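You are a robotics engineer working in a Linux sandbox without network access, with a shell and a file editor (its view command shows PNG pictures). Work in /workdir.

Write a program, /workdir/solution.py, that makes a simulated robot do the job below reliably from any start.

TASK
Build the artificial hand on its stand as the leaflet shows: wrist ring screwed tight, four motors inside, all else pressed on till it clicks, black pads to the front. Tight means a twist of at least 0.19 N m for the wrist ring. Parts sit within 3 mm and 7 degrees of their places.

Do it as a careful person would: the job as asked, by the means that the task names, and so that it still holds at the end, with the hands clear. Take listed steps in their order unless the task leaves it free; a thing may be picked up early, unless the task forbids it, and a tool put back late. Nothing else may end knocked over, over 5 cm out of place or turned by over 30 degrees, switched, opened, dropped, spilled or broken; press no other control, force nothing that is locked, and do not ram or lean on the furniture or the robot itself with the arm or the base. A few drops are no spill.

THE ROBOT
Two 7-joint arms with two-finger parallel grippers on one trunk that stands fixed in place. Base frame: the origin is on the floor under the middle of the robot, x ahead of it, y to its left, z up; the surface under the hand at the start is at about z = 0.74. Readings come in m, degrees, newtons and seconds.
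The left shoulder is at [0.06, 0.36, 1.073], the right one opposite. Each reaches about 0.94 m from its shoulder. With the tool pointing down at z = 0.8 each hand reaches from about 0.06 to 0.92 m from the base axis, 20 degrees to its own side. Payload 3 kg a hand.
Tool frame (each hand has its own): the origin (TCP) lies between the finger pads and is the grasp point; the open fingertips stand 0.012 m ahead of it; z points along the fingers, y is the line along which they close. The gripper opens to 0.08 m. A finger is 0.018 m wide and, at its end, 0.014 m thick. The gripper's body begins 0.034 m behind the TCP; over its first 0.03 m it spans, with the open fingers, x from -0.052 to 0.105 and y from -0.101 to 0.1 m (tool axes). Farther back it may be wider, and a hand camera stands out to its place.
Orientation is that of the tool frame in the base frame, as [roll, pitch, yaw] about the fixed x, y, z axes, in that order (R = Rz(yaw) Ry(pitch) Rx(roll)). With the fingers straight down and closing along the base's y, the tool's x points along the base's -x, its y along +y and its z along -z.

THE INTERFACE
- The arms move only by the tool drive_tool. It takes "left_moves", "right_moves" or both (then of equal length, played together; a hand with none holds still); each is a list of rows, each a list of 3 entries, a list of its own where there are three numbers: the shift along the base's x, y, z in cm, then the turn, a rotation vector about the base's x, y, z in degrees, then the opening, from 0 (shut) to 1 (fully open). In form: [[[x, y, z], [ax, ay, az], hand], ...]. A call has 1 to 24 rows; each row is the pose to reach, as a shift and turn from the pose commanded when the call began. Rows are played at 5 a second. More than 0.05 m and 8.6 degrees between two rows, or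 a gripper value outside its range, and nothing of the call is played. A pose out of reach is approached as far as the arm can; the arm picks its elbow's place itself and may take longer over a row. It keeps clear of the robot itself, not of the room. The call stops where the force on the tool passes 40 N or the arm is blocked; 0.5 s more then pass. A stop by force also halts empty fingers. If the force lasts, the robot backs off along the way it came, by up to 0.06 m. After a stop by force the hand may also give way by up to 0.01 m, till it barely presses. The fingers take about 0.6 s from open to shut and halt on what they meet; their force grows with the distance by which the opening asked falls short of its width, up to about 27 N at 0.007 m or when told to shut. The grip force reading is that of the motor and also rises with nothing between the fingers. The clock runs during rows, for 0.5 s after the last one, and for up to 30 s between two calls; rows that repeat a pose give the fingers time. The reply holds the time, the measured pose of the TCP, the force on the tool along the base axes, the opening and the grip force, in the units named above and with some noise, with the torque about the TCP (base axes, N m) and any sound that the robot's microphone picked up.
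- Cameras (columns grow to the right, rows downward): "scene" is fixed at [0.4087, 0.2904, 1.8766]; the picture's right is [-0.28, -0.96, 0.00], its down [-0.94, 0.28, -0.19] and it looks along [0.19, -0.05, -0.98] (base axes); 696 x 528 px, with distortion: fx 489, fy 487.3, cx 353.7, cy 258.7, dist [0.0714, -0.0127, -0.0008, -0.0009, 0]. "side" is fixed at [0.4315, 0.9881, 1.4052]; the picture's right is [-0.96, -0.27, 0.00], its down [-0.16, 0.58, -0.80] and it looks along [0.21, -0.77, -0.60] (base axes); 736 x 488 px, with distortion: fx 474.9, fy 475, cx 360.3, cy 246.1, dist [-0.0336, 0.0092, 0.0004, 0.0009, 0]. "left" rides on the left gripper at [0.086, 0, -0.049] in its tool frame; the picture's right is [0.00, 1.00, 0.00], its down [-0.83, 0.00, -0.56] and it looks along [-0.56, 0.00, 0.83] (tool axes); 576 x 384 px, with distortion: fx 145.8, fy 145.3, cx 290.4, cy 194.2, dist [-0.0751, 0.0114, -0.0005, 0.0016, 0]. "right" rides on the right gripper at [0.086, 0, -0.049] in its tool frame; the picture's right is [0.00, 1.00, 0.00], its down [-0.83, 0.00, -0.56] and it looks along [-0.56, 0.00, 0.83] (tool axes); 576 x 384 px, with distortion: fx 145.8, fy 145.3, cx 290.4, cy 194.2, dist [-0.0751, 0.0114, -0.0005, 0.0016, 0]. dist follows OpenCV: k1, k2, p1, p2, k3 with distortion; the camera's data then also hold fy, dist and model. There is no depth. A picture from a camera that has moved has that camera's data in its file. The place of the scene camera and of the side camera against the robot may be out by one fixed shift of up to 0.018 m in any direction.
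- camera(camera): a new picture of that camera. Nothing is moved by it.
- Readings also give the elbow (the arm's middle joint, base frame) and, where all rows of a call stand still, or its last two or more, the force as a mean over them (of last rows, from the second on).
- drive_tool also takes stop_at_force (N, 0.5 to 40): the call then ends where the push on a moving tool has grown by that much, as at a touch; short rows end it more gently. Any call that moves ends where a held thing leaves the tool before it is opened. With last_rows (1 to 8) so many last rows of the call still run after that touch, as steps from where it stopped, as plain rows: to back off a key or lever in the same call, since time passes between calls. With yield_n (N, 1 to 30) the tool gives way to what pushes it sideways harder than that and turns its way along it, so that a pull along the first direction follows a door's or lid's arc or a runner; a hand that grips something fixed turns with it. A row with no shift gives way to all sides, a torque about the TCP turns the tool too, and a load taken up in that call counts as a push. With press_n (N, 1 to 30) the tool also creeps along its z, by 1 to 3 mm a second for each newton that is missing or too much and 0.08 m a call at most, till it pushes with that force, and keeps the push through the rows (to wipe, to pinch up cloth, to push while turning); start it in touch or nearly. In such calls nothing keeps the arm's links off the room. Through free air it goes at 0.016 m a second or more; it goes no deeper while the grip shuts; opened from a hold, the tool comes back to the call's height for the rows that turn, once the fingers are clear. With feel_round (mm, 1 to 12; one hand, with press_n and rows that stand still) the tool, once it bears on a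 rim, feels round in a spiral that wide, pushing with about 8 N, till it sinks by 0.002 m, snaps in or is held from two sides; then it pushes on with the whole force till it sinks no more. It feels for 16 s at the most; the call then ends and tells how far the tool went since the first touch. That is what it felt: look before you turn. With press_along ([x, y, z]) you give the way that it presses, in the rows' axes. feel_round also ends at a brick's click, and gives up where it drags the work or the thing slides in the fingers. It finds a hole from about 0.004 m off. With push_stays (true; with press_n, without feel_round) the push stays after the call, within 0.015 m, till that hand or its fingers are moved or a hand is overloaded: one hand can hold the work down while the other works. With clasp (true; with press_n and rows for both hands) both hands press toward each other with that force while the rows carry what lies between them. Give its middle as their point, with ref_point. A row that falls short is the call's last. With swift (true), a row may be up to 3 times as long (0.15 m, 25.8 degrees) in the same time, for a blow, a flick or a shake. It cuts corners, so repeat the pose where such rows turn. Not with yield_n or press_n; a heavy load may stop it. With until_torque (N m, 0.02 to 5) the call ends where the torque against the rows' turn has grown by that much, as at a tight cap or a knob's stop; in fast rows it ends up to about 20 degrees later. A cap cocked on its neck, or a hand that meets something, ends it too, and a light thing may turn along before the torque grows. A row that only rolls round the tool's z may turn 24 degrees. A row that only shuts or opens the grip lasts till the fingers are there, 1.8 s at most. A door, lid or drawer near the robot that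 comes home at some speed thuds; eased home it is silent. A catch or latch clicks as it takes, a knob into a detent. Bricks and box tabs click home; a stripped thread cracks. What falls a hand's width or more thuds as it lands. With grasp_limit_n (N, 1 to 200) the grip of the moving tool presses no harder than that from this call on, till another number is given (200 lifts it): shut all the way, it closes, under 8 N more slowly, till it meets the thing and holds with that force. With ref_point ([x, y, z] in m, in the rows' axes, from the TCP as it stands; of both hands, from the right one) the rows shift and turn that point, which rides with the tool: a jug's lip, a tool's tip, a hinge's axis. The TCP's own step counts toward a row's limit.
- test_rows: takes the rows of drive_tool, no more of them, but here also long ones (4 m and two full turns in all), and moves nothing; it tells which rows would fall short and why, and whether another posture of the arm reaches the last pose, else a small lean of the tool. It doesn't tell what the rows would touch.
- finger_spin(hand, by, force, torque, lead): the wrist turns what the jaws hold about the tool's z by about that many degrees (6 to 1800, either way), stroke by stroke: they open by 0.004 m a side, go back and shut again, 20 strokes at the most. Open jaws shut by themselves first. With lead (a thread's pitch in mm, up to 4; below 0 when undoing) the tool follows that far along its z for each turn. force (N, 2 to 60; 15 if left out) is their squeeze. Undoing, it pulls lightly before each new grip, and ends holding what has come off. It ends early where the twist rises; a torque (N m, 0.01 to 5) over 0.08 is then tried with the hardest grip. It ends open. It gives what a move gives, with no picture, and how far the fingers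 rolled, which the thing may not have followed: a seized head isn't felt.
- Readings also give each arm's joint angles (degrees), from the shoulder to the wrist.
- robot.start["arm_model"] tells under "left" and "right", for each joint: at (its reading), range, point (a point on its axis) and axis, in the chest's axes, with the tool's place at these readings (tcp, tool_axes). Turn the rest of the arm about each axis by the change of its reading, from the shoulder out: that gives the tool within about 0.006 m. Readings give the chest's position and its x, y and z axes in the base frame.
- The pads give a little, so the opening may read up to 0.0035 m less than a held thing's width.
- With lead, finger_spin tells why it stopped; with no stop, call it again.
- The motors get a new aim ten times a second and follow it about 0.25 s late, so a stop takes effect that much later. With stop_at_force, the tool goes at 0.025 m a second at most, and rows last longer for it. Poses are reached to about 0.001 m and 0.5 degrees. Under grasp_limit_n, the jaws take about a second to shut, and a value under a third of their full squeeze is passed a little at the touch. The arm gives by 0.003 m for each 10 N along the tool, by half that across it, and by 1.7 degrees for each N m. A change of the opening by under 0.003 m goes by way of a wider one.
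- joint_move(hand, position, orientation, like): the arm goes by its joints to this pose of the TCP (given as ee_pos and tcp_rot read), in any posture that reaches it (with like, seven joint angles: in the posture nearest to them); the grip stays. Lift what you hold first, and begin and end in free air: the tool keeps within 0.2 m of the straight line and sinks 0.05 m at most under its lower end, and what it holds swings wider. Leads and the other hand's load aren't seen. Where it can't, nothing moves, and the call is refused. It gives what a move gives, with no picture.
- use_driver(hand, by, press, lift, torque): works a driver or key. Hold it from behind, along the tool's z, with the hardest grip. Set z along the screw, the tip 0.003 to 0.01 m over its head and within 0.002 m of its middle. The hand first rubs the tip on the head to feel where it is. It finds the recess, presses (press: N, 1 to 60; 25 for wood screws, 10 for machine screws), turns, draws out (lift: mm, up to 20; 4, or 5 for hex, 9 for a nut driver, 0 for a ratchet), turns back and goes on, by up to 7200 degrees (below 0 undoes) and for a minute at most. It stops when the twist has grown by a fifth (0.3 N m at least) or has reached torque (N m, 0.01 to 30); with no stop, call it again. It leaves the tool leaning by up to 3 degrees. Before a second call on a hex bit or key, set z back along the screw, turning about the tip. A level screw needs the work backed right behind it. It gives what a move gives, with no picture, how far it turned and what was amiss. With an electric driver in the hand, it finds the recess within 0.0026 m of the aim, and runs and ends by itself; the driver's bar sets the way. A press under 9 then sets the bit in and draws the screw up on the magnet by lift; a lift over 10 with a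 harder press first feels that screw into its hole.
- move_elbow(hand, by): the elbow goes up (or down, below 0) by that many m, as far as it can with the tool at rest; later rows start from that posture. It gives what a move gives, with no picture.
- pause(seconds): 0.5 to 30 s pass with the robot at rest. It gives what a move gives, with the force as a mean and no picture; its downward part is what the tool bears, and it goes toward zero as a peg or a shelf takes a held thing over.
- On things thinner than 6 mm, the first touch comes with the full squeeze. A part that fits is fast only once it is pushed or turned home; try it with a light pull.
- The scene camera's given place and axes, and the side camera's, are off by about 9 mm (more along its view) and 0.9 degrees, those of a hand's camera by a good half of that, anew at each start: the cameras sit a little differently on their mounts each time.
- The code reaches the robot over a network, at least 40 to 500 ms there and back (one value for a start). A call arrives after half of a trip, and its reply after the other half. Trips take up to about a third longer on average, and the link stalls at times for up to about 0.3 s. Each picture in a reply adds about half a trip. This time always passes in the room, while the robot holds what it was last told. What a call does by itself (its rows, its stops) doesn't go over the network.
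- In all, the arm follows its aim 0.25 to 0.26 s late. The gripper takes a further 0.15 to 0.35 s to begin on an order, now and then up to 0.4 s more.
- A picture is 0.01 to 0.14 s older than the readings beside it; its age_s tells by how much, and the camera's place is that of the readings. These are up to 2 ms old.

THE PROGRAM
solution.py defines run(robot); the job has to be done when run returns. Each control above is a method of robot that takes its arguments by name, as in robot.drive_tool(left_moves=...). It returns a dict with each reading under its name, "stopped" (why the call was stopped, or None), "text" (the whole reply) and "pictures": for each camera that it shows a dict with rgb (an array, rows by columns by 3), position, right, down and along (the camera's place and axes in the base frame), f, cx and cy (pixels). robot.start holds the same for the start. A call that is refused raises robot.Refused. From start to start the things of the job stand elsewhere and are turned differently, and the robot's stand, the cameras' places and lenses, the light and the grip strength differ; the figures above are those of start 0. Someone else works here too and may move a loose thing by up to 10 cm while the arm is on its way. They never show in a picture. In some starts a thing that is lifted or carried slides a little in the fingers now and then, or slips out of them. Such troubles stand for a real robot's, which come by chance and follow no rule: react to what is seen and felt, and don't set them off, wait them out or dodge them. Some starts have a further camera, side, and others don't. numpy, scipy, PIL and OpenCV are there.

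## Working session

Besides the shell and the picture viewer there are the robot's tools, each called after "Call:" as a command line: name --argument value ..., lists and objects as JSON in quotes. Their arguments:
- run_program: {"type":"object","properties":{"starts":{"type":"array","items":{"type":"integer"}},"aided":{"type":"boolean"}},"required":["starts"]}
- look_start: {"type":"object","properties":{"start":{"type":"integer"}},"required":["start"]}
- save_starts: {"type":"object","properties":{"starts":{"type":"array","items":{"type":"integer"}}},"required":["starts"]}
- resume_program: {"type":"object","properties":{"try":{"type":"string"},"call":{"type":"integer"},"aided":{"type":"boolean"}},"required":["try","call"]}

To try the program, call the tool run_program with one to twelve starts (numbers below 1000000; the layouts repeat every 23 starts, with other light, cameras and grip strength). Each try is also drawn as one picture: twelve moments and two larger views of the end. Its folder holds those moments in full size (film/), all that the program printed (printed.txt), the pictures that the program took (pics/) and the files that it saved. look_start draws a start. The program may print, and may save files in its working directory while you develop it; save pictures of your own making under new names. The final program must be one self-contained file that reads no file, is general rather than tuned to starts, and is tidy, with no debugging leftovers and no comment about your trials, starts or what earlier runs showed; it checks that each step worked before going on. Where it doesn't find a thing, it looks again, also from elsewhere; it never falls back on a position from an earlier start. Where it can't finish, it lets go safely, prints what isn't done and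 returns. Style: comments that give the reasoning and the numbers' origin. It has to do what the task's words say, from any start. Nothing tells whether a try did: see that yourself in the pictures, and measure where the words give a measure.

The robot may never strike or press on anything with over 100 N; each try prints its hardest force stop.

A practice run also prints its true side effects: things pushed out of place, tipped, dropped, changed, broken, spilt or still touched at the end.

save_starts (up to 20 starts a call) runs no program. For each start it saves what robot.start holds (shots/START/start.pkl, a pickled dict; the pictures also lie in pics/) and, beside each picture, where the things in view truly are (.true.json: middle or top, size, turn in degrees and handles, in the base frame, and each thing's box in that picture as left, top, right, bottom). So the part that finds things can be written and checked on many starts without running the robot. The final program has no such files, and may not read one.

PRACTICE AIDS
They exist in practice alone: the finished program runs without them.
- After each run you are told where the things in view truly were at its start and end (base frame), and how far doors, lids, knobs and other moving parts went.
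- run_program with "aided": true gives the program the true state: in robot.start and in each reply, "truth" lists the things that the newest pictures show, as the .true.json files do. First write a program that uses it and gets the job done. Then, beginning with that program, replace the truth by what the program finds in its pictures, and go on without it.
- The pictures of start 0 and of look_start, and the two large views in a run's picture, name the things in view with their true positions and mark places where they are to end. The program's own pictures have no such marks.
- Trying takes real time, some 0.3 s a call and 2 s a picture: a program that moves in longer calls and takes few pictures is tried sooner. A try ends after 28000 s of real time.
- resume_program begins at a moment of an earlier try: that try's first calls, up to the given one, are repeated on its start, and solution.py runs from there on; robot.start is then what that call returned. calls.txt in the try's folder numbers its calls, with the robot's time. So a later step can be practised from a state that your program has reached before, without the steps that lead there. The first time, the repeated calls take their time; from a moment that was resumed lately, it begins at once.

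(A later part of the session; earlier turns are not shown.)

```bash
cd /workdir/src; cat 55_scene.py; sed -n 1,230p 60_planning.py
```

```text
def find_leaflet(points, bare):
    """The leaflet is the one tall thing: a leaning plane full of features, over a strip that hides the table."""
    points = points[(points[:, 2] > TABLE + 0.03) & (look_up(room_around(~bare), points) < 0.12)]
    best, random = [], np.random.default_rng(0)
    for _ in range(600 * (len(points) >= 3)):
        a, b, c = random.choice(points, 3, replace=False)
        normal = unit(np.cross(b - a, c - a))
        on_plane = points[np.abs((points - a) @ normal) < 4 * MM]
        if 0.25 < abs(normal[2]) < 0.75 and len(on_plane) > len(best):
            best = on_plane
    if len(best) < 20:
        raise Trouble('the leaflet was not found')
    middle = np.median(best, 0)
    normal = np.linalg.svd(best - best.mean(0))[2][2]
    normal *= np.sign(normal[2])
    lean = normal[2] / np.hypot(*normal[:2])  # how far it goes back for each metre of height
    pose = shift(*best.mean(0)[:2], TABLE) @ about('z', np.degrees(np.arctan2(-normal[1], -normal[0])))
    pose = pose @ shift(-lean * (best[:, 2].mean() - TABLE), 0, 0)
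    along = carry(inverse(pose), middle[None])[0, 1] + np.arange(0, 0.45, CELL)[:, None] * [-1, 1]
    ends = [line[np.argmax(look_up(bare, carry(pose, np.c_[0 * line + 0.012, line, 0 * line])) | (line == line[-1]))]
            for line in along.T]
    height = 300  # mm; its top is out of the hand cameras' sight, and the scene camera shows it lower
    corners = [(x, y / MM + np.sign(y) * 4, z) for y in ends for x, z in ((-3, 0), (lean * height - 3, height), (250, 0))]
    return Thing(Kind('leaflet', Shape([('any', corners)]), rests=np.eye(4)[None]), pose)


@functools.lru_cache(maxsize=100)
def relief(shape, pose_bytes, side):
    """The window of the map that a thing fills, in cells of 1 mm, and the heights of its top (side 1) or underside (-1)."""
    pose = np.frombuffer(pose_bytes).reshape(4, 4)
    corners = (carry(pose, shape.corners)[:, :2] - ORIGIN) / MM
    first, last = np.clip([corners.min(0), corners.max(0) + 1], [[0], [1]], [EXTENT / MM - 1, EXTENT / MM]).astype(int)
    x, y = np.meshgrid(*(start + (np.arange(a, b) + 0.5) * MM for start, a, b in zip(ORIGIN, first, last)), indexing='ij')
    far = 100 * side  # rays from this far are as good as parallel
    eye, ground = (carry(inverse(pose), points) for points in (
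        np.array([[x.mean(), y.mean(), TABLE + far]]), np.stack([x, y, 0 * x + TABLE], -1).reshape(-1, 3)))
    heights = TABLE + far * (1 - shape.cast(eye[0], ground - eye)[1])
    return (slice(first[0], last[0]), slice(first[1], last[1])), heights.reshape(x.shape)


def height_map(floor, things, side=1):
    heights = cv2.resize(floor, None, fx=CELL / MM, fy=CELL / MM, interpolation=cv2.INTER_NEAREST)
    for thing in things:
        window, face = relief(thing.shape, thing.pose.tobytes(), side)
        heights[window] = side * np.maximum(side * heights[window], side * face)
    return heights


class Scene:
    """What is known of the table: its maps, and the things on it."""

    def __init__(self):
        self.things = []
        self.suspected = []  # where a part that slipped out may have landed, and where the hand has met something
        self.floor = FLAT
        self.beyond = self.top = None  # maps of what lies beyond the table's top, and of that top

    def of_kind(self, name):
        return [thing for thing in self.things if thing.kind.name == name]

    @property
    def loose(self):
        return [thing for thing in self.things if thing.loose]

    def others(self, thing):
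        return [other for other in self.things if other is not thing]

    def missing(self):
        lacking = {kind: kind.count - len(self.of_kind(name)) for name, kind in KINDS.items()}
        return {kind: count for kind, count in lacking.items() if count}

    def evidence(self, views, left_out=None):
        items = [Evidence(view) for view in views]
        for item in items:
            item.set_background(self.beyond)
            for thing in self.others(left_out):
                item.account_for(thing)
        return items

    def take_stock(self, cameras, views):
        """Calibrates the cameras, maps the table and finds the things, all from one round of pictures."""
        points = calibrate_on_features(cameras, views)
        for camera in cameras:
            learn_table_colour(camera, [view for view in views if view.camera is camera])
        bare = chart_bare_table([Evidence(view) for view in views])[0]
        # Where a disc wider than the stand fits without showing the table, there is floor or furniture.
        self.beyond = room_around(room_around(~bare) <= 0.066) < 0.07
        self.things = [find_leaflet(points, bare)]
        self.search(views)
        self.calibrate(cameras)
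        # Telling a part's front from its back takes the finer calibration, so the parts are found anew.
        self.things = [thing for thing in self.things if not thing.kind.holds]
        self.chart_floor(self.search(views))

    def calibrate(self, cameras):
        things = [thing for thing in self.things if thing.views]
        calibrate_on_things(cameras, things)
        for thing in things:
            settle(thing, self.others(thing))

    def chart_floor(self, evidence):
        """Maps the low clutter. Racks are 12 mm high, and their pegs 21 mm."""
        bare, shown = chart_bare_table(evidence)
        apart = room_around(height_map(FLAT, self.things)[::2, ::2] < TABLE + MM) > 4 * MM
        shown &= apart
        bare = bare[tuple(ndimage.distance_transform_edt(~shown, return_distances=False, return_indices=True))]
        bare = room_around(room_around(~bare) <= 6 * MM) > 6 * MM  # thinner marks are shadows
        labels = ndimage.label(bare)[0]
        table = cv2.convexHull(np.argwhere(labels == np.bincount(labels[labels > 0]).argmax())[:, ::-1].astype(np.int32))
        self.top = cv2.fillConvexPoly(np.zeros(bare.shape, np.uint8), table, 1).astype(bool)
        labels = ndimage.label(~bare & (room_around(self.top) > 8 * MM))[0]
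        # A patch at the foot of a part is its shadow, unless it is half as large as a rack (80 square cm).
        shadows = (np.bincount(labels.ravel()) * CELL ** 2 < 40e-4) & np.isin(np.arange(labels.max() + 1), labels[~apart])
        clutter = (labels > 0) & ~shadows[labels]
        self.floor = (FLAT + 12 * MM * clutter + 9 * MM * (room_around(clutter) > 15 * MM)).astype(np.float32)

    def search(self, views):
        """Looks in fresh pictures for whatever is missing; large things first, as they could hold small ones."""
        evidence = self.evidence(views)
        guesses = [Guess(thing.kind, thing.pose, near, self.things) for thing in self.suspected
                   if thing.kind in self.missing() and (near := nearest(evidence, thing.middle, 7))]
        best = max(guesses, key=Guess.merit, default=None)
        if best and best.merit() > SURE:
            self.things.append(Thing(best.kind, best.pose, best.views))
            return self.search(views)
        for _, kinds in itertools.groupby(KINDS.values(), lambda kind: kind.colour):
            wanted = {kind: self.missing().get(kind, 0) for kind in kinds}
            if any(wanted.values()):
                found = find_things(evidence, wanted, self.things, ~self.beyond)
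                kept = [thing for thing in self.things if not any(displaces(other, thing) for other in found)]
                displaced, self.things = len(kept) < len(self.things), kept + found
                if displaced:
                    return self.search(views)
        return evidence

    def face_stand(self, stand):
        """The stand is round but for its peg and its label, so its front is where the label's outline fits."""
        poses = stand.pose @ about('z', np.arange(0, 360, 4))
        stand.pose = max((fit_outline(Shape([LABEL]), pose, stand.views, self.things, (0,) * 6, (2,)) for pose in poses),
                         key=lambda result: result[1])[0]
        stand.doubtful = False
        settle(stand, self.others(stand))

    def drop_moved(self, views):
        """Forgets the loose parts in whose place a picture shows the bare table, and returns them."""
        evidence, moved = self.evidence(views), []
        for thing in self.loose:
            results = [item.gain(thing.kind, thing.pose[None], afresh=True)[:, 0] for item in evidence]
            if any(gain / (area + 40) < -0.35 for gain, area in results):
                self.things.remove(thing)
                moved.append(thing)
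        return moved
# ------------------------------------------------------------------------------------------
# Planning. Everything is treated as solid down to the table, so that where the hand fits, it
# can also come and go straight from above.
# ------------------------------------------------------------------------------------------

# Margins in mm round the fingers and round the rest of the hand, and what it costs to have no more.
GRADES = ((1, 1, 5), (2, 2, 2), (4, 4, 0.7), (4, 12, 0))
FULL_STRETCH = 0.716
STEEPEST = 61  # the tool's lean, beyond which the wrist comes near the table
HEADROOM = 15 * MM  # over what the hand passes; a part may slide down a little on the way
BACK = shift(0, 0, -0.045)  # along the tool's axis, far enough to get the fingers out from under a part's overhang
NEIGHBOURHOOD = 0.16  # the gripper's body is 0.2 m wide; a part farther off than this isn't in its way
NO_WAY_ON = 40  # the cost of setting a part down where its next move can't start from
# Where no square grip is to be had, the hand comes askew, and the closing fingers turn and tip the part into line.
SKEWS = list(itertools.product((0, -15, 15, -30, 30, -40, 40), (0, -8, 8, -14, 14, -24, 24, -36, 36)))[1:]
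FINGERTIP_TURNS = np.array([tool_pose((0, 0, 0), heading, tilt) @ about('z', roll) for heading in range(0, 360, 20)
                            for tilt in (0, 20, 32, 45, 55, -25, -45, -58) for roll in ((0, -13, 13) if tilt else (0,))])


def askew(tools, turn, tip):
    """Tool poses turned about the vertical and tipped about their own x, both through the TCP."""
    return frame((about('z', turn) @ tools @ about('x', tip))[..., :3, :3], tools[..., :3, 3])


class Room:
    """The heights of all that the hand must keep clear of."""

    def __init__(self, floor, things):
        self.maps = {0: height_map(floor, things)}

    def widened(self, margin):
        """The map with everything wider by `margin` mm; squares and crosses by turns come close to a disc."""
        known = max(key for key in self.maps if key <= margin)
        heights = self.maps[known]
        for step in range(known, margin):
            heights = cv2.dilate(heights, cv2.getStructuringElement((cv2.MORPH_RECT, cv2.MORPH_CROSS)[step % 2], (3, 3)))
        self.maps[margin] = heights
        return heights

    def coarse(self):
        """Maps in cells of 8 mm with everything wider by 60 mm, and by 92 mm."""
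        return [cv2.dilate(self.widened(12)[::8, ::8].copy(), cv2.getStructuringElement(cv2.MORPH_ELLIPSE, (size, size)))
                for size in (13, 21)]

    def lift(self, tools, points, margin):
        """By how much each tool pose is too low for points that ride with it."""
        points = carry(tools.astype(np.float32), points.astype(np.float32))
        return (look_up(self.widened(margin), points) - points[..., 2]).max(-1)

    def shortfall(self, tools):
        """By how much each tool pose must be raised for the open hand to hover there."""
        return np.maximum(self.lift(tools, np.vstack([BODY, finger_points(WIDEST)]), 12) + HEADROOM, 0)

    def bumps(self, thing, poses):
        """Whether a part would run into something in other poses. What it seems to touch already doesn't count."""
        lifts = self.lift(np.concatenate([thing.pose[None], poses]), thing.kind.skin[0], 1)
        return lifts[1:] > max(lifts[0], 0) + 2 * MM

    def forearm_lift(self, arm, joints):
        """By how much the forearm and the wrist, 60 mm in radius, are too low: as they are, and if the elbow drifts aside."""
        _, points, axes = arm.chain(joints)
        spine = points[:, 3, None] + np.linspace(0.3, 1, 7)[:, None] * (points[:, 5] - points[:, 3])[:, None]
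        spine = np.concatenate([spine, points[:, 6, None], points[:, 5, None] + [[-0.04], [0.04]] * axes[:, 5, None]], 1)
        return [(look_up(chart, spine) + 0.06 - spine[..., 2]).max(1) for chart in self.coarse]

    def rate(self, tools, widths, spans):
        """The cost of gripping or letting go at each tool pose (endless: no room), and how wide to open."""
        costs, openings, alive = np.full(len(tools), np.inf), np.zeros(len(tools)), np.arange(len(tools))
        for fingers, body, cost in GRADES:
            # Fingers that lean sideways need more room to come down past the part.
            opening = np.minimum(spans + 2 * (fingers + 2) * MM + 0.05 * np.abs(tools[:, 2, 1]), WIDEST)
            for gap in (opening, widths):
                alive = alive[self.lift(tools[alive], finger_points(gap[alive]), fingers) < -2 * MM]
            alive = alive[self.lift(tools[alive], BODY, body) < -(2 + body / 2) * MM]
            costs[alive], openings[alive] = cost, opening[alive]
        return costs, openings

    def admits(self, tools, openings):
        """Whether the open hand can come straight down to each tool pose."""
        return np.maximum(self.lift(tools, finger_points(openings), 2), self.lift(tools, BODY, 2)) < 0

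    def reach_costs(self, arm, tools, rise=0.045):
        """The cost for an arm to work at each tool pose; it must also be able to rise from there."""
        costs = np.full(len(tools), np.inf)
        stretch = np.maximum(arm.stretch(tools), arm.stretch(raised(tools, rise)) - 1 * MM)
        near = np.flatnonzero(stretch < FULL_STRETCH)
        if len(near):
            joints, reached = arm.solve(tools[near])
            lift, lift_aside = self.forearm_lift(arm, joints)
            reached &= lift < 0
            roll = (joints[:, 6] - arm.limits[6].mean()) / np.ptp(arm.limits[6]) * 2
            cost = (np.maximum(stretch[near] - 0.69, 0) / 0.02) ** 2 + 0.3 * roll ** 2 + 2 * roll ** 12
            cost += 2 * (joints[:, 1] < np.radians(8))  # with the upper arm upright, the shoulder may flip over
            cost += np.clip(lift_aside / 0.015, 0, 3)
            costs[near[reached]] = cost[reached]
        return costs

    def route(self, arm, goal, opening, load=None, drop=0):
        """Tool poses that lead straight up, and those that lead on over everything to a goal.

        On the second leg the fingers go to `opening`; at its end the arm must be able to sink by `drop`.
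        `load` are points of the part in the hand. It is carried low and over the table, so that it comes
        to no harm if it slips out.
        """
        start, turn, routes = arm.pose, arm.turn_to(goal), []
        points = np.vstack([BODY, *finger_points(np.linspace(arm.width, opening, 3))] if load is None
                           else [BODY, finger_points(arm.width), load])
        # The way bows towards the robot, round what is tall or far. A leaning tool may have to be
        # righted on the way, to keep the wrist from flipping.
        for bow, erect in itertools.product((0, 0.07, 0.14, 0.21), {False, max(lean_of(start), lean_of(goal)) > 15}):
            count = len(blend(start, goal, turn, count=int((distance(start, goal) + 2.5 * bow) / 0.035) + 1, erect=erect))
            fine = np.concatenate([start[None], blend(start, goal, turn, count=4 * count, erect=erect)])
            nearest_x = min(start[0, 3], goal[0, 3], 0.55 if load is None else 0.58)
            fine[:, 0, 3] = np.maximum(fine[:, 0, 3] - bow * np.sin(np.linspace(0, np.pi, len(fine))), nearest_x)
            if load is not None:
                fine[:, 2, 3] = min(start[2, 3], goal[2, 3])
            elif distance(start, goal) > 0.06:  # over any loose part, also one that was moved unseen
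                fine[:, 2, 3] = np.maximum(fine[:, 2, 3], TABLE + 0.095)
            needed = fine[:, 2, 3] + np.maximum(self.lift(fine, points, 12) + HEADROOM, 0)
            rows, heights = fine[::4], ndimage.maximum_filter1d(needed, 7)[::4]
            heights[[0, -1]] = np.maximum(heights[[0, -1]], [start[2, 3], goal[2, 3]])
            apart = np.abs(np.arange(count + 1) - np.arange(count + 1)[:, None])
            for _ in range(2):
                heights = np.minimum(np.maximum.accumulate(heights), np.maximum.accumulate(heights[::-1])[::-1])
                rows[:, 2, 3] = heights = (heights - 0.025 * apart).max(1)
                joints, misses = arm.track(np.concatenate([rows, [raised(goal, -drop)]]))
                lifts = self.forearm_lift(arm, joints)[0]
                heights = heights + np.maximum(lifts[:-1], 0)
                if lifts[:-1].max() < 0:
                    break
            flips = flipped(joints).any() and not flipped(arm.joints)
            if misses[2:].max() < 10 * MM and max(lifts[2:]) < 20 * MM:
                routes.append((count + 200 * rows[:, 2, 3].max() + 100 * flips, rows))
                if not flips and rows[:, 2, 3].max() < max(start[2, 3], goal[2, 3]) + 0.06:
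                    break
        if not routes:
            raise Trouble(f'the {arm.side} arm has no way there')
        rows = min(routes, key=lambda route: route[0])[1]
        # The arm lags behind its aim and would cut the corners, so it is given a row's rest at both.
        up = [blend(start, rows[0], step=0.025), rows[:1]] if distance(start, rows[0]) > 4 * MM else [rows[:0]]
        down = [rows[-1:], blend(rows[-1], goal, step=0.025)] if distance(rows[-1], goal) > 1 * MM else []
        return np.concatenate(up), np.concatenate([rows[1:]] + down)


class Underpass(Room):
    """The room with the built hand as a ceiling, under which the fingers can reach in from the side."""

    def __init__(self, floor, things):
        over = [thing for thing in things if thing.built and thing.kind.name != 'wrist ring']
        super().__init__(floor, [thing for thing in things if thing not in over])
        self.ceiling = cv2.erode(height_map(FLAT + 1, over, -1), cv2.getStructuringElement(cv2.MORPH_ELLIPSE, (9, 9)))

    def fits_under(self, tools, opening):
        """Whether the hand stays 4 mm clear of the ceiling at each tool pose."""
        points = carry(tools.astype(np.float32), np.vstack([BODY_SKIN, finger_points(opening)]).astype(np.float32))
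        return (points[..., 2] < look_up(self.ceiling, points) - 4 * MM).all(-1)


@functools.cache
def landings(kind):
    """The poses in which a part may be set down, the best first.

    With each come the turns that it needs from there to stand, and the cost of each grip on the bare
    table. Where the hand can't tip it all the way, it is let go leaning, and drops onto its foot.
    """
    leans, grips, bare = np.array([12, -12, 24, -24]), kind.grips, Room(FLAT, [])
    poses = np.concatenate([kind.rests, about('x', leans) @ kind.rests[0], about('y', leans) @ kind.rests[0]])
    poses[:, 2, 3] -= carry(poses, kind.shape.corners)[..., 2].min(1)
    turns = np.r_[0, np.full(len(kind.rests) - 1, 9), np.tile(np.abs(leans) / 30, 2)]
    tools = raised(poses, TABLE)[:, None] @ grips.poses
    costs = np.where(lean_of(tools) < STEEPEST, (lean_of(tools) / 35) ** 2, np.inf)
    for row, poses_of_tool in zip(costs, tools):
        near = np.isfinite(row)
        row[near] += bare.rate(poses_of_tool[near], grips.widths[near], grips.spans[near])[0]
    linked = np.isfinite(costs[:, None] + costs).any(-1)
    for _ in kind.rests:
        turns = np.minimum(turns, np.where(linked, turns + 1, 9).min(1))
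    return [(poses[k], turns[k], costs[k]) for k in np.argsort(turns, kind='stable')]


class Move:
    """A part's way from where it is to a goal, in one hand."""

    def __init__(self, thing, arm, grip, twin, goal, openings, cost):
        self.thing, self.arm, self.grip, self.twin, self.goal, self.cost = thing, arm, grip, twin, goal, cost
        self.pick_opening, self.put_opening = openings
        grips = thing.kind.grips
        self.width, self.span = grips.widths[grip], grips.spans[grip]
        self.gripped = self.held = inverse(grips.poses[grip])  # the part in the tool frame, at first and now
        self.skew = (0, 0)

    @property
    def pick(self):
        return askew(self.thing.pose @ self.twin @ self.thing.kind.grips.poses[self.grip], *self.skew)

    @property
    def put(self):
        return self.goal @ inverse(self.held)


class Shove:
    """A push with the fingertips, from one tool pose to another: against a part's side, or `rolling` it by its top.

    `out` is the level way from these poses to where the hand can come down and rise.
    """

    def __init__(self, thing, arm, start, end, cost, opening=0, out=np.zeros(3), rolling=False):
        self.thing, self.arm, self.start, self.end, self.cost = thing, arm, start, end, cost
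        self.opening, self.out, self.rolling = opening, out, rolling


def cheapest(moves, limit=np.inf):
    return min((move for move in moves if move and move.cost < limit), key=lambda move: move.cost, default=None)


class Planner:
    def __init__(self, scene, arms):
        self.scene, self.arms = scene, arms
        self.working = None  # the arm that is out over the table
        self.shunned = []  # spots where setting a part down went wrong
        self.failures = []  # arms and tool poses with which something went wrong in this step

    def room(self, *left_out):
        return Room(self.scene.floor, [thing for thing in self.scene.things if thing not in left_out])

    def airspace(self):
        """The room for passing over the table, where what is only suspected counts too."""
        return Room(self.scene.floor, self.scene.things + self.scene.suspected)
```

```bash
cd /workdir/src; sed -n 231,464p 60_planning.py
```

```text
    def work_costs(self, room, tools, rise=0.045):
        """For each arm, the cost of working at tool poses. What is like a failed attempt comes last."""
        costs = np.array([room.reach_costs(arm, tools, rise) + (lean_of(tools) / 35) ** 2 for arm in self.arms])
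        alike = np.zeros(costs.shape)
        for arm, tool in self.failures * bool(len(tools)):
            alike[self.arms.index(arm)] += (distance(tools, tool) < 0.03) & (angle_between(tools, tool) < 25)
        return costs + 4 * alike ** 2

    def rate(self, room, kind, poses, wanted=True, steepest=STEEPEST, skew=(0, 0), rise=0.045):
        """Costs by arm, pose of the part and grip, and the openings that go with them."""
        tools, slant = askew(poses[:, None] @ kind.grips.poses, *skew), np.radians(np.hypot(*skew))
        spans = kind.grips.spans / np.cos(slant) + 0.02 * np.tan(slant)  # what is between the fingers is 20 mm deep
        near = np.any([arm.stretch(tools) < FULL_STRETCH for arm in self.arms], 0)
        tried = np.nonzero((lean_of(tools) < steepest) & near & wanted)
        space, openings = np.full(near.shape, np.inf), np.zeros(near.shape)
        space[tried], openings[tried] = room.rate(tools[tried], kind.grips.widths[tried[1]], spans[tried[1]])
        free, costs = np.isfinite(space), np.full((len(self.arms),) + near.shape, np.inf)
        costs[:, free] = space[free] + self.work_costs(room, tools[free], rise)
        return costs, openings

    def picks(self, thing, room, wanted=True, skew=(0, 0)):
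        """Costs of picking a thing up. Where the fingers can't come down past it, they must slide in from behind."""
        poses, grips, itself = thing.pose @ thing.kind.twins, thing.kind.grips.poses, Room(FLAT, [thing])
        costs, openings = self.rate(room, thing.kind, poses, wanted, skew=skew)
        twin, grip = np.nonzero(np.isfinite(costs).any(0))
        tools = askew(poses[twin] @ grips[grip], *skew)
        clash = ~itself.admits(tools, openings[twin, grip])
        if not any(skew):
            costs[:, twin[clash], grip[clash]] += 3
            clash[clash] = ~self.way_behind(thing, room, tools[clash], openings[twin, grip][clash])
        else:  # the part needs room to swing, and the higher finger must not slip over its top
            clash |= room.bumps(thing, shift(0, 0, 8 * MM) @ tools @ inverse(grips[grip]))
            clash |= tools[:, 2, 3] + thing.kind.grips.widths[grip] / 2 * np.abs(tools[:, 2, 1]) > thing.top - 4 * MM
        costs[:, twin[clash], grip[clash]] = np.inf
        return costs, openings

    def way_behind(self, thing, room, tools, openings):
        """Whether the hand can come down behind each tool pose and slide in from there."""
        free = [room.admits(tools @ shift(*share * BACK[:3, 3]), openings) for share in (0.33, 0.67, 1)]
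        return np.all(free, 0) & Room(FLAT, [thing]).admits(tools @ BACK, openings)

    def entry(self, thing, tool, opening):
        """The tool pose, in the frame of a gripping one, that the open hand comes straight down to, and rises from."""
        tools, openings = tool[None], np.array([opening])
        if Room(FLAT, [thing]).admits(tools, openings) or not self.way_behind(thing, self.room(thing), tools, openings):
            return np.eye(4)
        return BACK

    def fits(self, kind, place, room):
        """Costs of putting a part into its place, over those next to it.

        The ring is spun about the tool's axis; for the others, 30 degrees of lean still press well.
        """
        rise = max(room.lift(place[None], kind.shape.corners, 12)[0] + HEADROOM, 0.045)
        costs, openings = self.rate(room, kind, place @ kind.twins, steepest=1 if kind.name == 'wrist ring' else 31, rise=rise)
        twin, grip = np.nonzero(np.isfinite(costs).any(0) & kind.latches)
        tools = place @ kind.twins[twin] @ kind.grips.poses[grip]
        # The part may sit 3 mm deeper between the fingers than planned, and they must not land before it clicks.
        lifts = [room.lift(tools, finger_points(gap), 1) for gap in (openings[twin, grip], kind.grips.widths[grip])]
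        costs[:, twin, grip] += np.maximum(*lifts) > -5 * MM
        return costs, openings

    def join(self, thing, picks, puts, goals):
        """The cheapest move out of ways to pick a thing up and ways to put it down; None if there is none."""
        change = np.array([0.5 * (arm is not self.working) for arm in self.arms])
        totals = picks[0].min(1) + puts[0].min(1) + thing.kind.grips.costs + change[:, None]
        arm, grip = np.unravel_index(totals.argmin(), totals.shape)
        if np.isinf(totals[arm, grip]):
            return None
        twin, goal = picks[0][arm, :, grip].argmin(), puts[0][arm, :, grip].argmin()
        return Move(thing, self.arms[arm], grip, thing.kind.twins[twin], goals[goal],
                    (picks[1][twin, grip], puts[1][goal, grip]), totals[arm, grip])

    def direct(self, thing, place):
        room = self.room(thing)
        fits = self.fits(thing.kind, place, room)
        return self.join(thing, self.picks(thing, room, np.isfinite(fits[0]).any((0, 1))), fits, place @ thing.kind.twins)

    def spots(self, thing, room, place, avoided):
        """Free places for a part, well inside the table and clear of the growing hand; the handiest first."""
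        cells = grid(10 * CELL, TABLE).reshape(-1, 3)
        space = look_up(room_around(room.widened(0)[::2, ::2] < TABLE + MM), cells) - thing.shape.radius / 1.3
        to_place = np.linalg.norm((cells - place[:3, 3])[:, :2], axis=1)
        costs = to_place + 0.3 * np.linalg.norm((cells - thing.middle)[:, :2], axis=1) + 4 * np.maximum(0.05 - space, 0)
        costs[(space < 0.012) | (to_place < 0.13) | (look_up(room_around(self.scene.top), cells) < 0.05)] = np.inf
        costs[np.min([arm.stretch(frame(DOWN[:3, :3], cells)) for arm in self.arms], 0) > FULL_STRETCH] = np.inf
        for spot in self.shunned:
            costs += 0.3 * (np.linalg.norm((cells - spot)[:, :2], axis=1) < 0.06)
        for point in avoided:
            costs[np.linalg.norm((cells - point)[:, :2], axis=1) < NEIGHBOURHOOD] = np.inf
        while np.isfinite(costs.min()):
            spot = cells[costs.argmin()]
            costs[np.linalg.norm(cells - spot, axis=1) < 0.035] = np.inf
            yield spot

    def staging(self, thing, place, later, avoided=(), picks=None):
        """A move that sets a part down where it can go to its place from, or can at least be stood up.

        `later` are the things that will be in the way when its turn comes, `avoided` points to keep away from.
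        """
        kind, room, then = thing.kind, self.room(thing), Room(self.scene.floor, later)
        picks = picks or self.picks(thing, room)
        fits, best = self.fits(kind, place, then)[0].min(1), None
        for rest, turns, rest_costs in landings(kind):
            # Of the grips that suit both the part as it is and this way of resting, the best few for each arm.
            costs = picks[0].min(1) + kind.grips.costs + rest_costs
            wanted = (np.isfinite(costs) & (costs <= np.sort(costs)[:, 11:12])).any(0)
            if turns < 1:
                settled, ways_on = kind.rests[0], fits
            else:
                settled, ways_on = rest, np.min([[costs + 5 * fewer] for _, fewer, costs in landings(kind) if fewer < turns], 0)
            good = 0
            for spot in itertools.islice(self.spots(thing, room, place, avoided), 40 * wanted.any()):
                turned = shift(*spot) @ ANY_TURN
                puts = self.rate(room, kind, turned @ rest, wanted)
                if np.isinf(picks[0].min(1) + puts[0].min(1)).all():
                    continue
                onward = self.rate(then, kind, turned @ settled, np.isfinite(ways_on).any(0))[0]
                onward = np.minimum((onward + (ways_on + kind.grips.costs)[:, None]).min((0, 2)), NO_WAY_ON)
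                if kind.twins is ANY_TURN and turns < 1:
                    onward[:] = onward.min()
                move = self.join(thing, picks, (puts[0] + onward[:, None] + 5 * turns, puts[1]), turned @ rest)
                best = move if best is None or move.cost < best.cost - 0.3 else best
                good += move.cost < NO_WAY_ON
                if good == 4:
                    break
            if best and (good or turns < 1):
                break
        return best

    def skewed_staging(self, thing, place, later, avoided=()):
        """The same with the hand askew, by as little as leaves it a fair margin. Tipping a part is riskier than turning it."""
        room, moves = self.room(thing), []
        for turn, tip in SKEWS:
            picks = self.picks(thing, room, skew=(turn, tip))
            moves.append(((picks[0].min(1) + thing.kind.grips.costs).min() + np.hypot(turn / 3, tip) / 6, picks, (turn, tip)))
        for cost, picks, skew in sorted(moves, key=lambda move: move[0]):
            move = self.staging(thing, place, later, avoided, picks) if np.isfinite(cost) else None
            if move:
                move.skew = skew
                return move
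        return None

    def roll(self, thing):
        """For a part that no grip suits as it lies: the fingertips bear on its top and draw it over towards its foot."""
        if max(landings(thing.kind), key=lambda landing: (landing[0] @ thing.kind.twins)[:, 2, :3].dot(thing.pose[2, :3]).max())[1] < 9:
            return None
        room, corners = self.room(thing), carry(thing.pose, thing.shape.corners)
        way = unit(np.cross(thing.pose[:3, 0], [0, 0, 1]))
        way *= -np.sign(way @ thing.pose[:3, 2])
        starts = frame(FINGERTIP_TURNS[:, :3, :3], corners[corners[:, 2] > thing.top - 1.5 * MM].mean(0))
        tips = carry(FINGERTIP_TURNS, finger_points(0))
        starts[:, :3, 3] -= [points[points[:, 2] < points[:, 2].min() + MM].mean(0) for points in tips]
        ends = shift(*0.7 * (thing.top - thing.foot) * way) @ starts  # far enough to turn it by 40 degrees
        costs = np.maximum(*(self.work_costs(room, tools) + room.rate(raised(tools, -3 * MM), *np.zeros((2, len(tools))))[0]
                             for tools in (starts, ends)))
        arm, k = np.unravel_index(costs.argmin(), costs.shape)
        return cheapest([Shove(thing, self.arms[arm], starts[k], ends[k], costs[arm, k], rolling=True)])

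    def shove(self, thing, place):
        """For a part that can't be gripped: a push towards a free spot, or to where it can be; None if there is none.

        Under the built hand only one finger of the open hand reaches it, with the camera passing beside the palm.
        """
        room, itself, under = self.room(thing), Room(FLAT, [thing]), Underpass(self.scene.floor, self.scene.others(thing))
        spot, inside = next(self.spots(thing, room, place, ()), place[:3, 3]), room_around(self.scene.top)
        length, options = np.clip(thing.shape.radius, 0.03, 0.045), []
        for way in about('z', np.arange(0, 360, 20))[:, :3, 0]:
            stages = frame(place=np.linspace(0.2, 1, 5)[:, None] * length * way) @ thing.pose
            moved = Thing(thing.kind, stages[-1])
            if under.bumps(thing, stages).any() or look_up(inside, moved.middle) < 0.05:
                continue
            prospect = min(self.picks(moved, room)[0].min(), 15) - 4 * way @ unit(spot - thing.middle)
            for opening, side in ((0, 0), (WIDEST, 1), (WIDEST, -1)):
                paths, overlaps = self.strokes(thing, under, itself, length * way, opening, side)
                costs = np.maximum(self.work_costs(room, paths[:, 0]), self.work_costs(room, paths[:, -1]))
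                costs += 0.02 / overlaps + prospect + abs(side)
                options += [(costs[arm, k], self.arms[arm], paths[k], opening) for arm, k in np.argwhere(np.isfinite(costs))]
        for cost, arm, path, opening in sorted(options, key=lambda option: option[0]):
            hand = np.vstack([BODY, finger_points(opening)])
            for out in np.arange(0, 0.1, 0.012)[:, None] * unit(-path[0, :3, 2] * [1, 1, 0]):
                tools = shift(*out) @ path
                if max(under.lift(tools, hand, 2).max(), itself.lift(tools[0], hand, 1)) > 0 or not under.fits_under(tools, opening).all():
                    break
                if room.admits(raised(tools, -2 * MM), opening).all() and room.lift(tools, BODY, 4).max() < 0:
                    if np.isfinite(room.reach_costs(arm, tools[[0, -1]])).all():
                        return Shove(thing, arm, path[0], path[-1], cost, opening, out)
                    break
        return None

    def strokes(self, thing, under, itself, stroke, opening, side):
        """Paths of the tool on which the fingertip on one `side`, or both, push a part; and how far down its side they reach.

        The fingertip starts 8 mm behind the part, as low as it may go all the way.
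        """
        way, fingers, turns = unit(stroke), finger_points(opening), FINGERTIP_TURNS
        turns = turns[np.any([arm.stretch(shift(*thing.middle) @ turns) < FULL_STRETCH + 0.04 for arm in self.arms], 0)]
        tips = carry(turns, fingers[(fingers[:, 2] > -9 * MM) & (side * fingers[:, 1] >= 0)])
        lowest = tips[..., 2] < tips[..., 2].min(1, keepdims=True) + 8 * MM
        centres = (tips * lowest[..., None]).sum(1) / lowest.sum(1, keepdims=True)
        rear = ((carry(thing.pose, thing.shape.corners) - thing.middle) @ way).min() - 8 * MM
        places = thing.middle - centres + way * (rear - ((tips - centres[:, None]) @ way).max(1, keepdims=True))
        paths = frame(place=np.linspace(0, 1, 6)[:, None] * (stroke + 8 * MM * way)) @ frame(turns[:, :3, :3], places)[:, None]
        lifts = np.max([under.lift(paths, fingers, 2).max(1) + 3 * MM, under.lift(paths, BODY, 4).max(1) + 5 * MM,
                        itself.lift(paths[:, 0], fingers, 2), itself.lift(paths, BODY, 2).max(1)], 0)
        paths[..., 2, 3] += lifts[:, None]
        overlaps = thing.top - paths[:, 0, 2, 3] - tips[..., 2].min(1)
        good = overlaps > 5 * MM
        good[good] = under.fits_under(paths[good], opening).all(1)
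        return paths[good], overlaps[good]

    def viewpoints(self, point, count, back, height):
        """Arms and tool poses from which the hand cameras see a point from different sides.

        The camera is `back` from it and `height` above it, or as near to that as the room and the arms allow.
        """
        room, views, camera = self.airspace(), [], np.array([0.086, 0, -0.049])
        headings, tilts, farther = np.array(list(itertools.product(range(0, 360, 20), (0, 20, 35), (0, 0.03, 0.06, 0.12)))).T
        tools = np.array([tool_pose(point + [0, 0, height], heading, tilt) for heading, tilt in zip(headings, tilts)])
        tools[:, :3, 3] -= tools[:, :3, :3] @ camera + (back + farther)[:, None] * about('z', headings)[:, :3, 0]
        tools[:, 2, 3] += room.shortfall(tools)
        probes = point + 0.02 * about('z', np.arange(0, 360, 45))[:, :3, 0]
        eyes, built = carry(tools, camera[None])[:, 0], [thing for thing in self.scene.things if thing.built]
        hidden = [np.any([thing.hides(eye, probes) for thing in built + [Thing(OPEN_HAND, tool)]], 0).mean()
                  for eye, tool in zip(eyes, tools)]
        costs = 50 * np.linalg.norm(eyes - point, axis=1) + 8 * np.array(hidden)
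        costs = np.array([costs + room.reach_costs(arm, tools) + (arm is not self.working) for arm in self.arms])
        for _ in range(count):
            arm, k = np.unravel_index(costs.argmin(), costs.shape)
            if np.isfinite(costs[arm, k]):
                views.append((self.arms[arm] is not self.working, self.arms[arm].solve(tools[k:k + 1])[0][0, 6], self.arms[arm], tools[k]))
                costs += 8 * np.maximum(1 - np.abs(wrap(headings - headings[k])) * count / 360, 0)
                costs[:, headings == headings[k]] = np.inf
        return [view[2:] for view in sorted(views, key=lambda view: view[:2])]
```

```bash
cd /workdir/src; sed -n 1,290p 70_job.py
```

```text
# ------------------------------------------------------------------------------------------
# Looking and moving
# ------------------------------------------------------------------------------------------

# Tool poses (x, y, heading, tilt) from which the hand cameras see every place within reach from
# several sides: a near row and a far row looking away from the robot, and a row looking back.
SURVEY = {
    'right': [(0.60, -0.31, -20, 0), (0.60, -0.13, 20, 0), (0.60, 0.05, -20, 0), (0.70, 0.02, -85, -10),
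              (0.74, -0.13, -25, 5), (0.74, -0.31, 25, 5),
              (0.76, -0.31, 100, -10), (0.79, -0.26, 160, -20), (0.79, -0.06, 190, -20)],
    'left': [(0.60, 0.62, 20, 0), (0.60, 0.44, -20, 0), (0.60, 0.26, 20, 0), (0.60, 0.10, -20, 0), (0.72, 0.03, 60, -5),
             (0.74, 0.13, 10, 5), (0.74, 0.28, -25, 5), (0.74, 0.44, 25, 5), (0.74, 0.62, -25, 5), (0.76, 0.62, -130, -15),
             (0.79, 0.44, -175, -20), (0.79, 0.26, -160, -20), (0.79, 0.08, -190, -20), (0.77, 0.22, -90, -5)]}
SURVEY_HEIGHT = TABLE + 0.135  # the fingertips pass 48 mm over the tallest part
TOUCH = 3  # N; the force reading is noisy by about half a newton


class Worker:
    """Moves the arms about, one at a time, and keeps the scene up to date."""

    def __init__(self, robot):
        self.link = Link(robot)
        self.arms = [Arm(self.link, side) for side in ('left', 'right')]
        self.cameras = {arm: Camera(arm) for arm in self.arms}
        self.scene = Scene()
        self.planner = Planner(self.scene, self.arms)
        self.out = list(self.arms)  # the arms that aren't parked
        self.move = None  # the move whose part is in the hand
        self.lost = []  # where parts were last known to be before they went missing
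        self.aim = None  # the arm and the tool pose that are to blame if something goes wrong now

    def check(self, reply=None):
        """Raises Trouble if the part is no longer in the hand, or if a call was cut short."""
        move = self.move
        if move and move.arm.width < max(move.width - 6 * MM, move.width / 2):
            # The slip is felt most of a second late, in which the hand goes on by up to 0.12 m.
            way = (move.arm.pose - move.thing.pose)[:2, 3]
            self.lost.append(np.r_[move.arm.pose[:2, 3] - unit(way) * min(np.linalg.norm(way), 0.12), TABLE + 0.02])
            self.scene.suspected += [Thing(move.thing.kind, raised(move.goal, height)) for height in (0, 0.008, 0.018)]
            self.move = self.aim = None
            raise Trouble(f'the {move.thing.kind.name} slipped out')
        if reply and reply['stopped']:
            raise Trouble(reply['stopped'])

    def travel(self, arm, tool, hover, opening=0):
        """Brings a hand to `hover` above a tool pose."""
        goal = raised(tool, hover)
        for other in list(self.out):
            if other is not arm or arm.wound and not self.move:
                self.park(other)
        self.out, self.planner.working = [arm], arm
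        # After a long way the arm may be 2 mm off. Where that is too much it stops higher up, and feels its way down.
        points = np.vstack([BODY, finger_points(arm.width), self.load()] if self.move else [BODY, finger_points(opening)])
        spare = max(self.planner.room().lift(goal, points, 5) + 3 * MM, 0)
        above = raised(goal, spare)
        self.follow(arm, above, opening, 2, hover + spare)
        if spare:
            self.check(arm.play(np.concatenate([[above], blend(above, goal, step=0.005)]), stop_at_force=TOUCH + 1))
        if distance(arm.pose, goal) > 10 * MM or angle_between(arm.pose, goal) > 4:
            raise Trouble(f'the {arm.side} arm fell short')

    def load(self):
        """Points of the part in the hand, in the tool frame."""
        return self.move and carry(self.move.held, self.move.thing.shape.wire(5 * MM))

    def follow(self, arm, goal, opening, settle=0, drop=0):
        up, onward = self.planner.airspace().route(arm, goal, opening, self.load(), drop)
        if len(up) and opening != arm.opening:  # the fingers may still be among the parts
            self.check(arm.play(up[:-1]))
            up = up[:0]
        arm.opening = opening
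        reply = arm.play(np.concatenate([up, onward]), settle)
        self.check()
        if reply['stopped']:
            self.scene.suspected.append(Thing(UNKNOWN, shift(*arm.pose[:3, 3])))
            raise Trouble(reply['stopped'])

    def park(self, arm):
        """High over the table's near corner, out of the other arm's way. Joints that are wound up are unwound."""
        goal = tool_pose((0.58, np.sign(arm.shoulder[1]) * 0.52, TABLE + 0.32), 0, -20)
        try:
            self.follow(arm, goal, arm.opening)
        except Trouble as trouble:  # a move by joints doesn't see the room, so it must start from high up and near by
            print(f'Taking the {arm.side} arm back another way: {trouble}')
            for place in (np.r_[arm.pose[:2, 3], goal[2, 3]], np.r_[goal[0, 3], arm.pose[1, 3], goal[2, 3]]):
                self.check(arm.go(frame(arm.pose[:3, :3], place), 0.025))
            if arm.pose[2, 3] < goal[2, 3] - 0.05:
                raise
        if arm.wound or distance(arm.pose, goal) > 0.02 or abs(arm.joints[2]) > np.radians(15):
            self.check(self.link.call(
                'joint_move', hand=arm.side, like=np.degrees(arm.solve(goal[None])[0][0]).tolist(), position=goal[:3, 3].tolist(),
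                orientation=Rotation.from_matrix(goal[:3, :3]).as_euler('xyz', degrees=True).tolist()))
        self.out.remove(arm)

    def pictures(self, viewpoints):
        views = []
        for arm, tool in viewpoints:
            try:
                self.travel(arm, raised(tool, self.planner.airspace().shortfall(tool)), 0, WIDEST)
                views.append(self.cameras[arm].shoot())
            except Trouble as trouble:
                print(f'A picture is left out: {trouble}')
        return views

    def survey(self, aside=0):
        return self.pictures((arm, tool_pose((x, y + aside, SURVEY_HEIGHT), *turn))
                             for arm in self.arms[::-1] for x, y, *turn in SURVEY[arm.side])

    def look_at(self, point, count, back=0.1, height=0.08):
        return self.pictures(self.planner.viewpoints(point, count, back, height))

    def notice(self, views):
        self.lost += [thing.middle for thing in self.scene.drop_moved(views)]

    def take_stock(self):
        """Finds the stand and all the parts, and takes a closer look at the stand."""
        cameras = list(self.cameras.values())
        for aside in (0, 0.04, -0.04):
            try:
                views = self.survey(aside)
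                self.scene.take_stock(cameras, views)
            except Trouble as trouble:
                print(f'Looking again: {trouble}')
            if self.scene.of_kind('stand'):
                break
        else:
            raise Trouble('the stand was not found')
        self.notice(views)
        stand, = self.scene.of_kind('stand')
        close = self.look_at(stand.middle, 4, 0.14, 0.07)
        stand.views += close
        self.scene.face_stand(stand)
        self.scene.calibrate(cameras)
        self.notice(close)
        self.scene.search(close)  # from low down, what stands on its plate shows against the table
        self.find_lost()
        self.find_missing()
        return stand

    def find_lost(self):
        """Looks for missing parts near where they were lost."""
        while self.lost:
            spot = self.lost.pop()
            looks = [(spot, 4, 0.1, 0.13), (spot, 4, 0.2, 0.13)]
            for stand in self.scene.of_kind('stand'):
                if np.linalg.norm(spot - stand.middle) < 0.16:  # only from low down does its plate show under the palm
                    looks.insert(1, (stand.pose[:3, 3] + [0, 0, 0.02], 5, 0.15, 0.03))
            for look in looks:
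                if self.scene.missing():
                    self.search(self.look_at(*look))
        self.inspect()

    def find_missing(self):
        """Looks for them everywhere."""
        for aside in (0.04, -0.04):
            if self.scene.missing():
                self.search(self.survey(aside))
        self.find_lost()

    def search(self, views):
        self.notice(views)
        self.scene.search(views)

    def inspect(self):
        """Whatever could be taken for something else, or be turned another way, is found anew from close by."""
        count = 0
        while len(doubtful := [thing for thing in self.scene.loose if thing.doubtful]) > count:
            count = len(doubtful)
            doubtful.sort(key=lambda thing: thing.middle[1])
            views = [view for thing in doubtful for view in self.look_at(thing.middle, 3, 0.09, 0.06)]
            self.scene.things = [thing for thing in self.scene.things if thing not in doubtful]
            self.scene.search(views + list({id(view): view for thing in doubtful for view in thing.views}.values()))
        for thing in self.scene.things:
            thing.doubtful = False


# ------------------------------------------------------------------------------------------
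# Handling the parts
# ------------------------------------------------------------------------------------------

STRAIGHT_DOWN = [0, 0, -1]


class Builder(Worker):
    def pick(self, move):
        """Takes the part up, unless a close look shows it so far off that the move must be planned anew."""
        arm, thing, planned, skewed = move.arm, move.thing, move.pick, any(move.skew)
        entry = self.planner.entry(thing, planned, move.pick_opening)
        hover = max(thing.top + 0.024 - (planned @ entry)[2, 3], 0.025)  # the fingertips' corners reach 15 mm past the TCP
        self.aim = arm, planned
        self.travel(arm, planned @ entry, hover, move.pick_opening)
        self.confirm(thing, self.cameras[arm].shoot())
        if distance(planned, move.pick) > 3 * MM or angle_between(planned, move.pick) > 6:
            return False
        arm.go(raised(move.pick @ entry, hover - 0.008))
        if not arm.go(move.pick @ entry, 0.005, stop_at_force=TOUCH + 1)['stopped'] and entry is BACK:
            arm.go(move.pick, 0.005, stop_at_force=TOUCH + 1)
        gripped = arm.pose[2, 3] < move.pick[2, 3] + 3 * MM
        x, _, z = (inverse(arm.pose) @ move.pick)[:3, 3]  # the arm's own error; along y the fingers centre the part
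        if gripped:
            arm.set_fingers(0)
            if skewed:  # the part swings into line once its foot is off the table
                arm.go(raised(arm.pose, 8 * MM), 0.004)
            gripped = abs(arm.width - move.width) < (6 if skewed else 4) * MM
            if skewed and not gripped:
                arm.go(move.pick, 0.004, stop_at_force=TOUCH)
        if not gripped:
            arm.set_fingers(move.pick_opening)
            self.withdraw(arm, entry, hover)
            self.lose(thing)
            raise Trouble(f'the fingers did not close on the {thing.kind.name} as meant')
        move.held = move.gripped = shift(x, 0, z) @ move.held
        self.scene.things.remove(thing)
        self.move = move
        self.check(arm.go(raised(arm.pose, 0.026), 0.013))  # clear of a rack's pegs
        self.regard_held()
        return True

    def withdraw(self, arm, entry, rise):
        if entry is BACK:
            arm.go(arm.pose @ BACK, 0.015)
        arm.go(raised(arm.pose, rise), 0.015)

    def shove(self, shove):
        arm, thing = shove.arm, shove.thing
        entry, hover = shift(*shove.out) @ shove.start, max(thing.top + 0.03 - shove.start[2, 3], 0.03)
        self.aim = arm, shove.start
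        self.travel(arm, entry, hover, shove.opening)
        arm.go(raised(entry, -4 * MM * shove.rolling), 0.004, stop_at_force=TOUCH)
        down = arm.pose[2, 3] < entry[2, 3] + 3 * MM
        if down and shove.rolling:
            arm.go(raised(shove.end, (arm.pose - shove.start)[2, 3]), 0.002, press_n=2, press_along=STRAIGHT_DOWN)
        elif down and shove.out.any() and arm.go(shove.start, 0.004, stop_at_force=TOUCH)['stopped']:
            arm.go(entry, 0.01)
        elif down:
            arm.go(shove.end, 0.004, stop_at_force=TOUCH + 1)  # the parts weigh little: more means that it is stuck
            arm.go(shift(*0.008 * unit((shove.start - shove.end)[:3, 3])) @ arm.pose)
            arm.go(shift(*shove.out) @ arm.pose, 0.01)
        arm.go(raised(arm.pose, hover), 0.02)
        self.planner.failures.append(self.aim)
        self.lose(thing)

    def lose(self, thing):
        if thing in self.scene.things:
            self.scene.things.remove(thing)
            self.lost.append(thing.middle)

    def confirm(self, thing, view):
        """Checks in a close picture that a part is still where it was and faces that way, and corrects its pose."""
        item, = self.scene.evidence([view], thing)
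        steps = itertools.product(*[np.arange(-12, 13, 3) * MM] * 2, [0], [0], [0], np.radians([-15, 0, 15]))
        poses = np.array([moved_about(thing.pose, thing.middle, np.array(step)) for step in steps])
        poses = [thing.pose, *poses[np.argsort(-item.gain(thing.kind, poses, 2)[0])[:5]], *look_alikes(thing, thing.kind)]
        pose, support = refit(item, thing.kind, poses, self.scene.others(thing), reaches=(4, 3, 2, 2),
                              spread=(3, 3, 0, 0, 0, 6))
        before, thing.pose = thing.pose, min(pose @ thing.kind.twins, key=lambda twin: angle_between(twin, thing.pose))
        self.notice([view])
        mistaken = any(other.built and overlap(thing, other) for other in self.scene.of_kind(thing.kind.name))
        if support < 0.25 or mistaken or angle_between(before, thing.pose) > 45 or thing not in self.scene.things:
            self.lose(thing)
            raise Trouble(f'the {thing.kind.name} is not where it was')

    def regard_held(self):
        """Finds how far the part has slid between the pads.

        One picture can't tell a slide down from one sideways, so it is taken to have followed its weight.
        """
        move = self.move
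        item, = self.scene.evidence([self.cameras[move.arm].shoot()])
        self.check()
        tool = item.view.tool
        slides = np.array([0, -6, -3, 3, 6, 9, 12, 15, 18])[:, None] * MM * unit(tool[2, :3] * [-1, 0, -1])
        pose, _ = refit(item, move.thing.kind, tool @ frame(place=slides) @ move.gripped, self.scene.things,
                        axes=tool[:3, :3], spread=(0.3, 0.5, 0.7, 0.3, 0.3, 0.3), reaches=(3, 2, 2))
        move.thing.pose, move.held = pose, inverse(tool) @ pose

    def has_room(self, move):
        """Whether the hand can still bring the part to its goal as it holds it now."""
        room = self.planner.room()
        costs, openings = room.rate(move.put[None], np.array([move.width]), np.array([move.span]))
        return np.isfinite(costs + room.reach_costs(move.arm, move.put[None]))[0]

    def let_go(self, rise):
        """Opens, rises clear and enters the part in the scene at its goal."""
        move, self.move = self.move, None
        move.thing.pose, move.thing.views = move.goal, []
        self.scene.things.append(move.thing)
        move.arm.set_fingers(move.put_opening)
        self.withdraw(move.arm, self.planner.entry(move.thing, move.put, move.put_opening), rise)
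```

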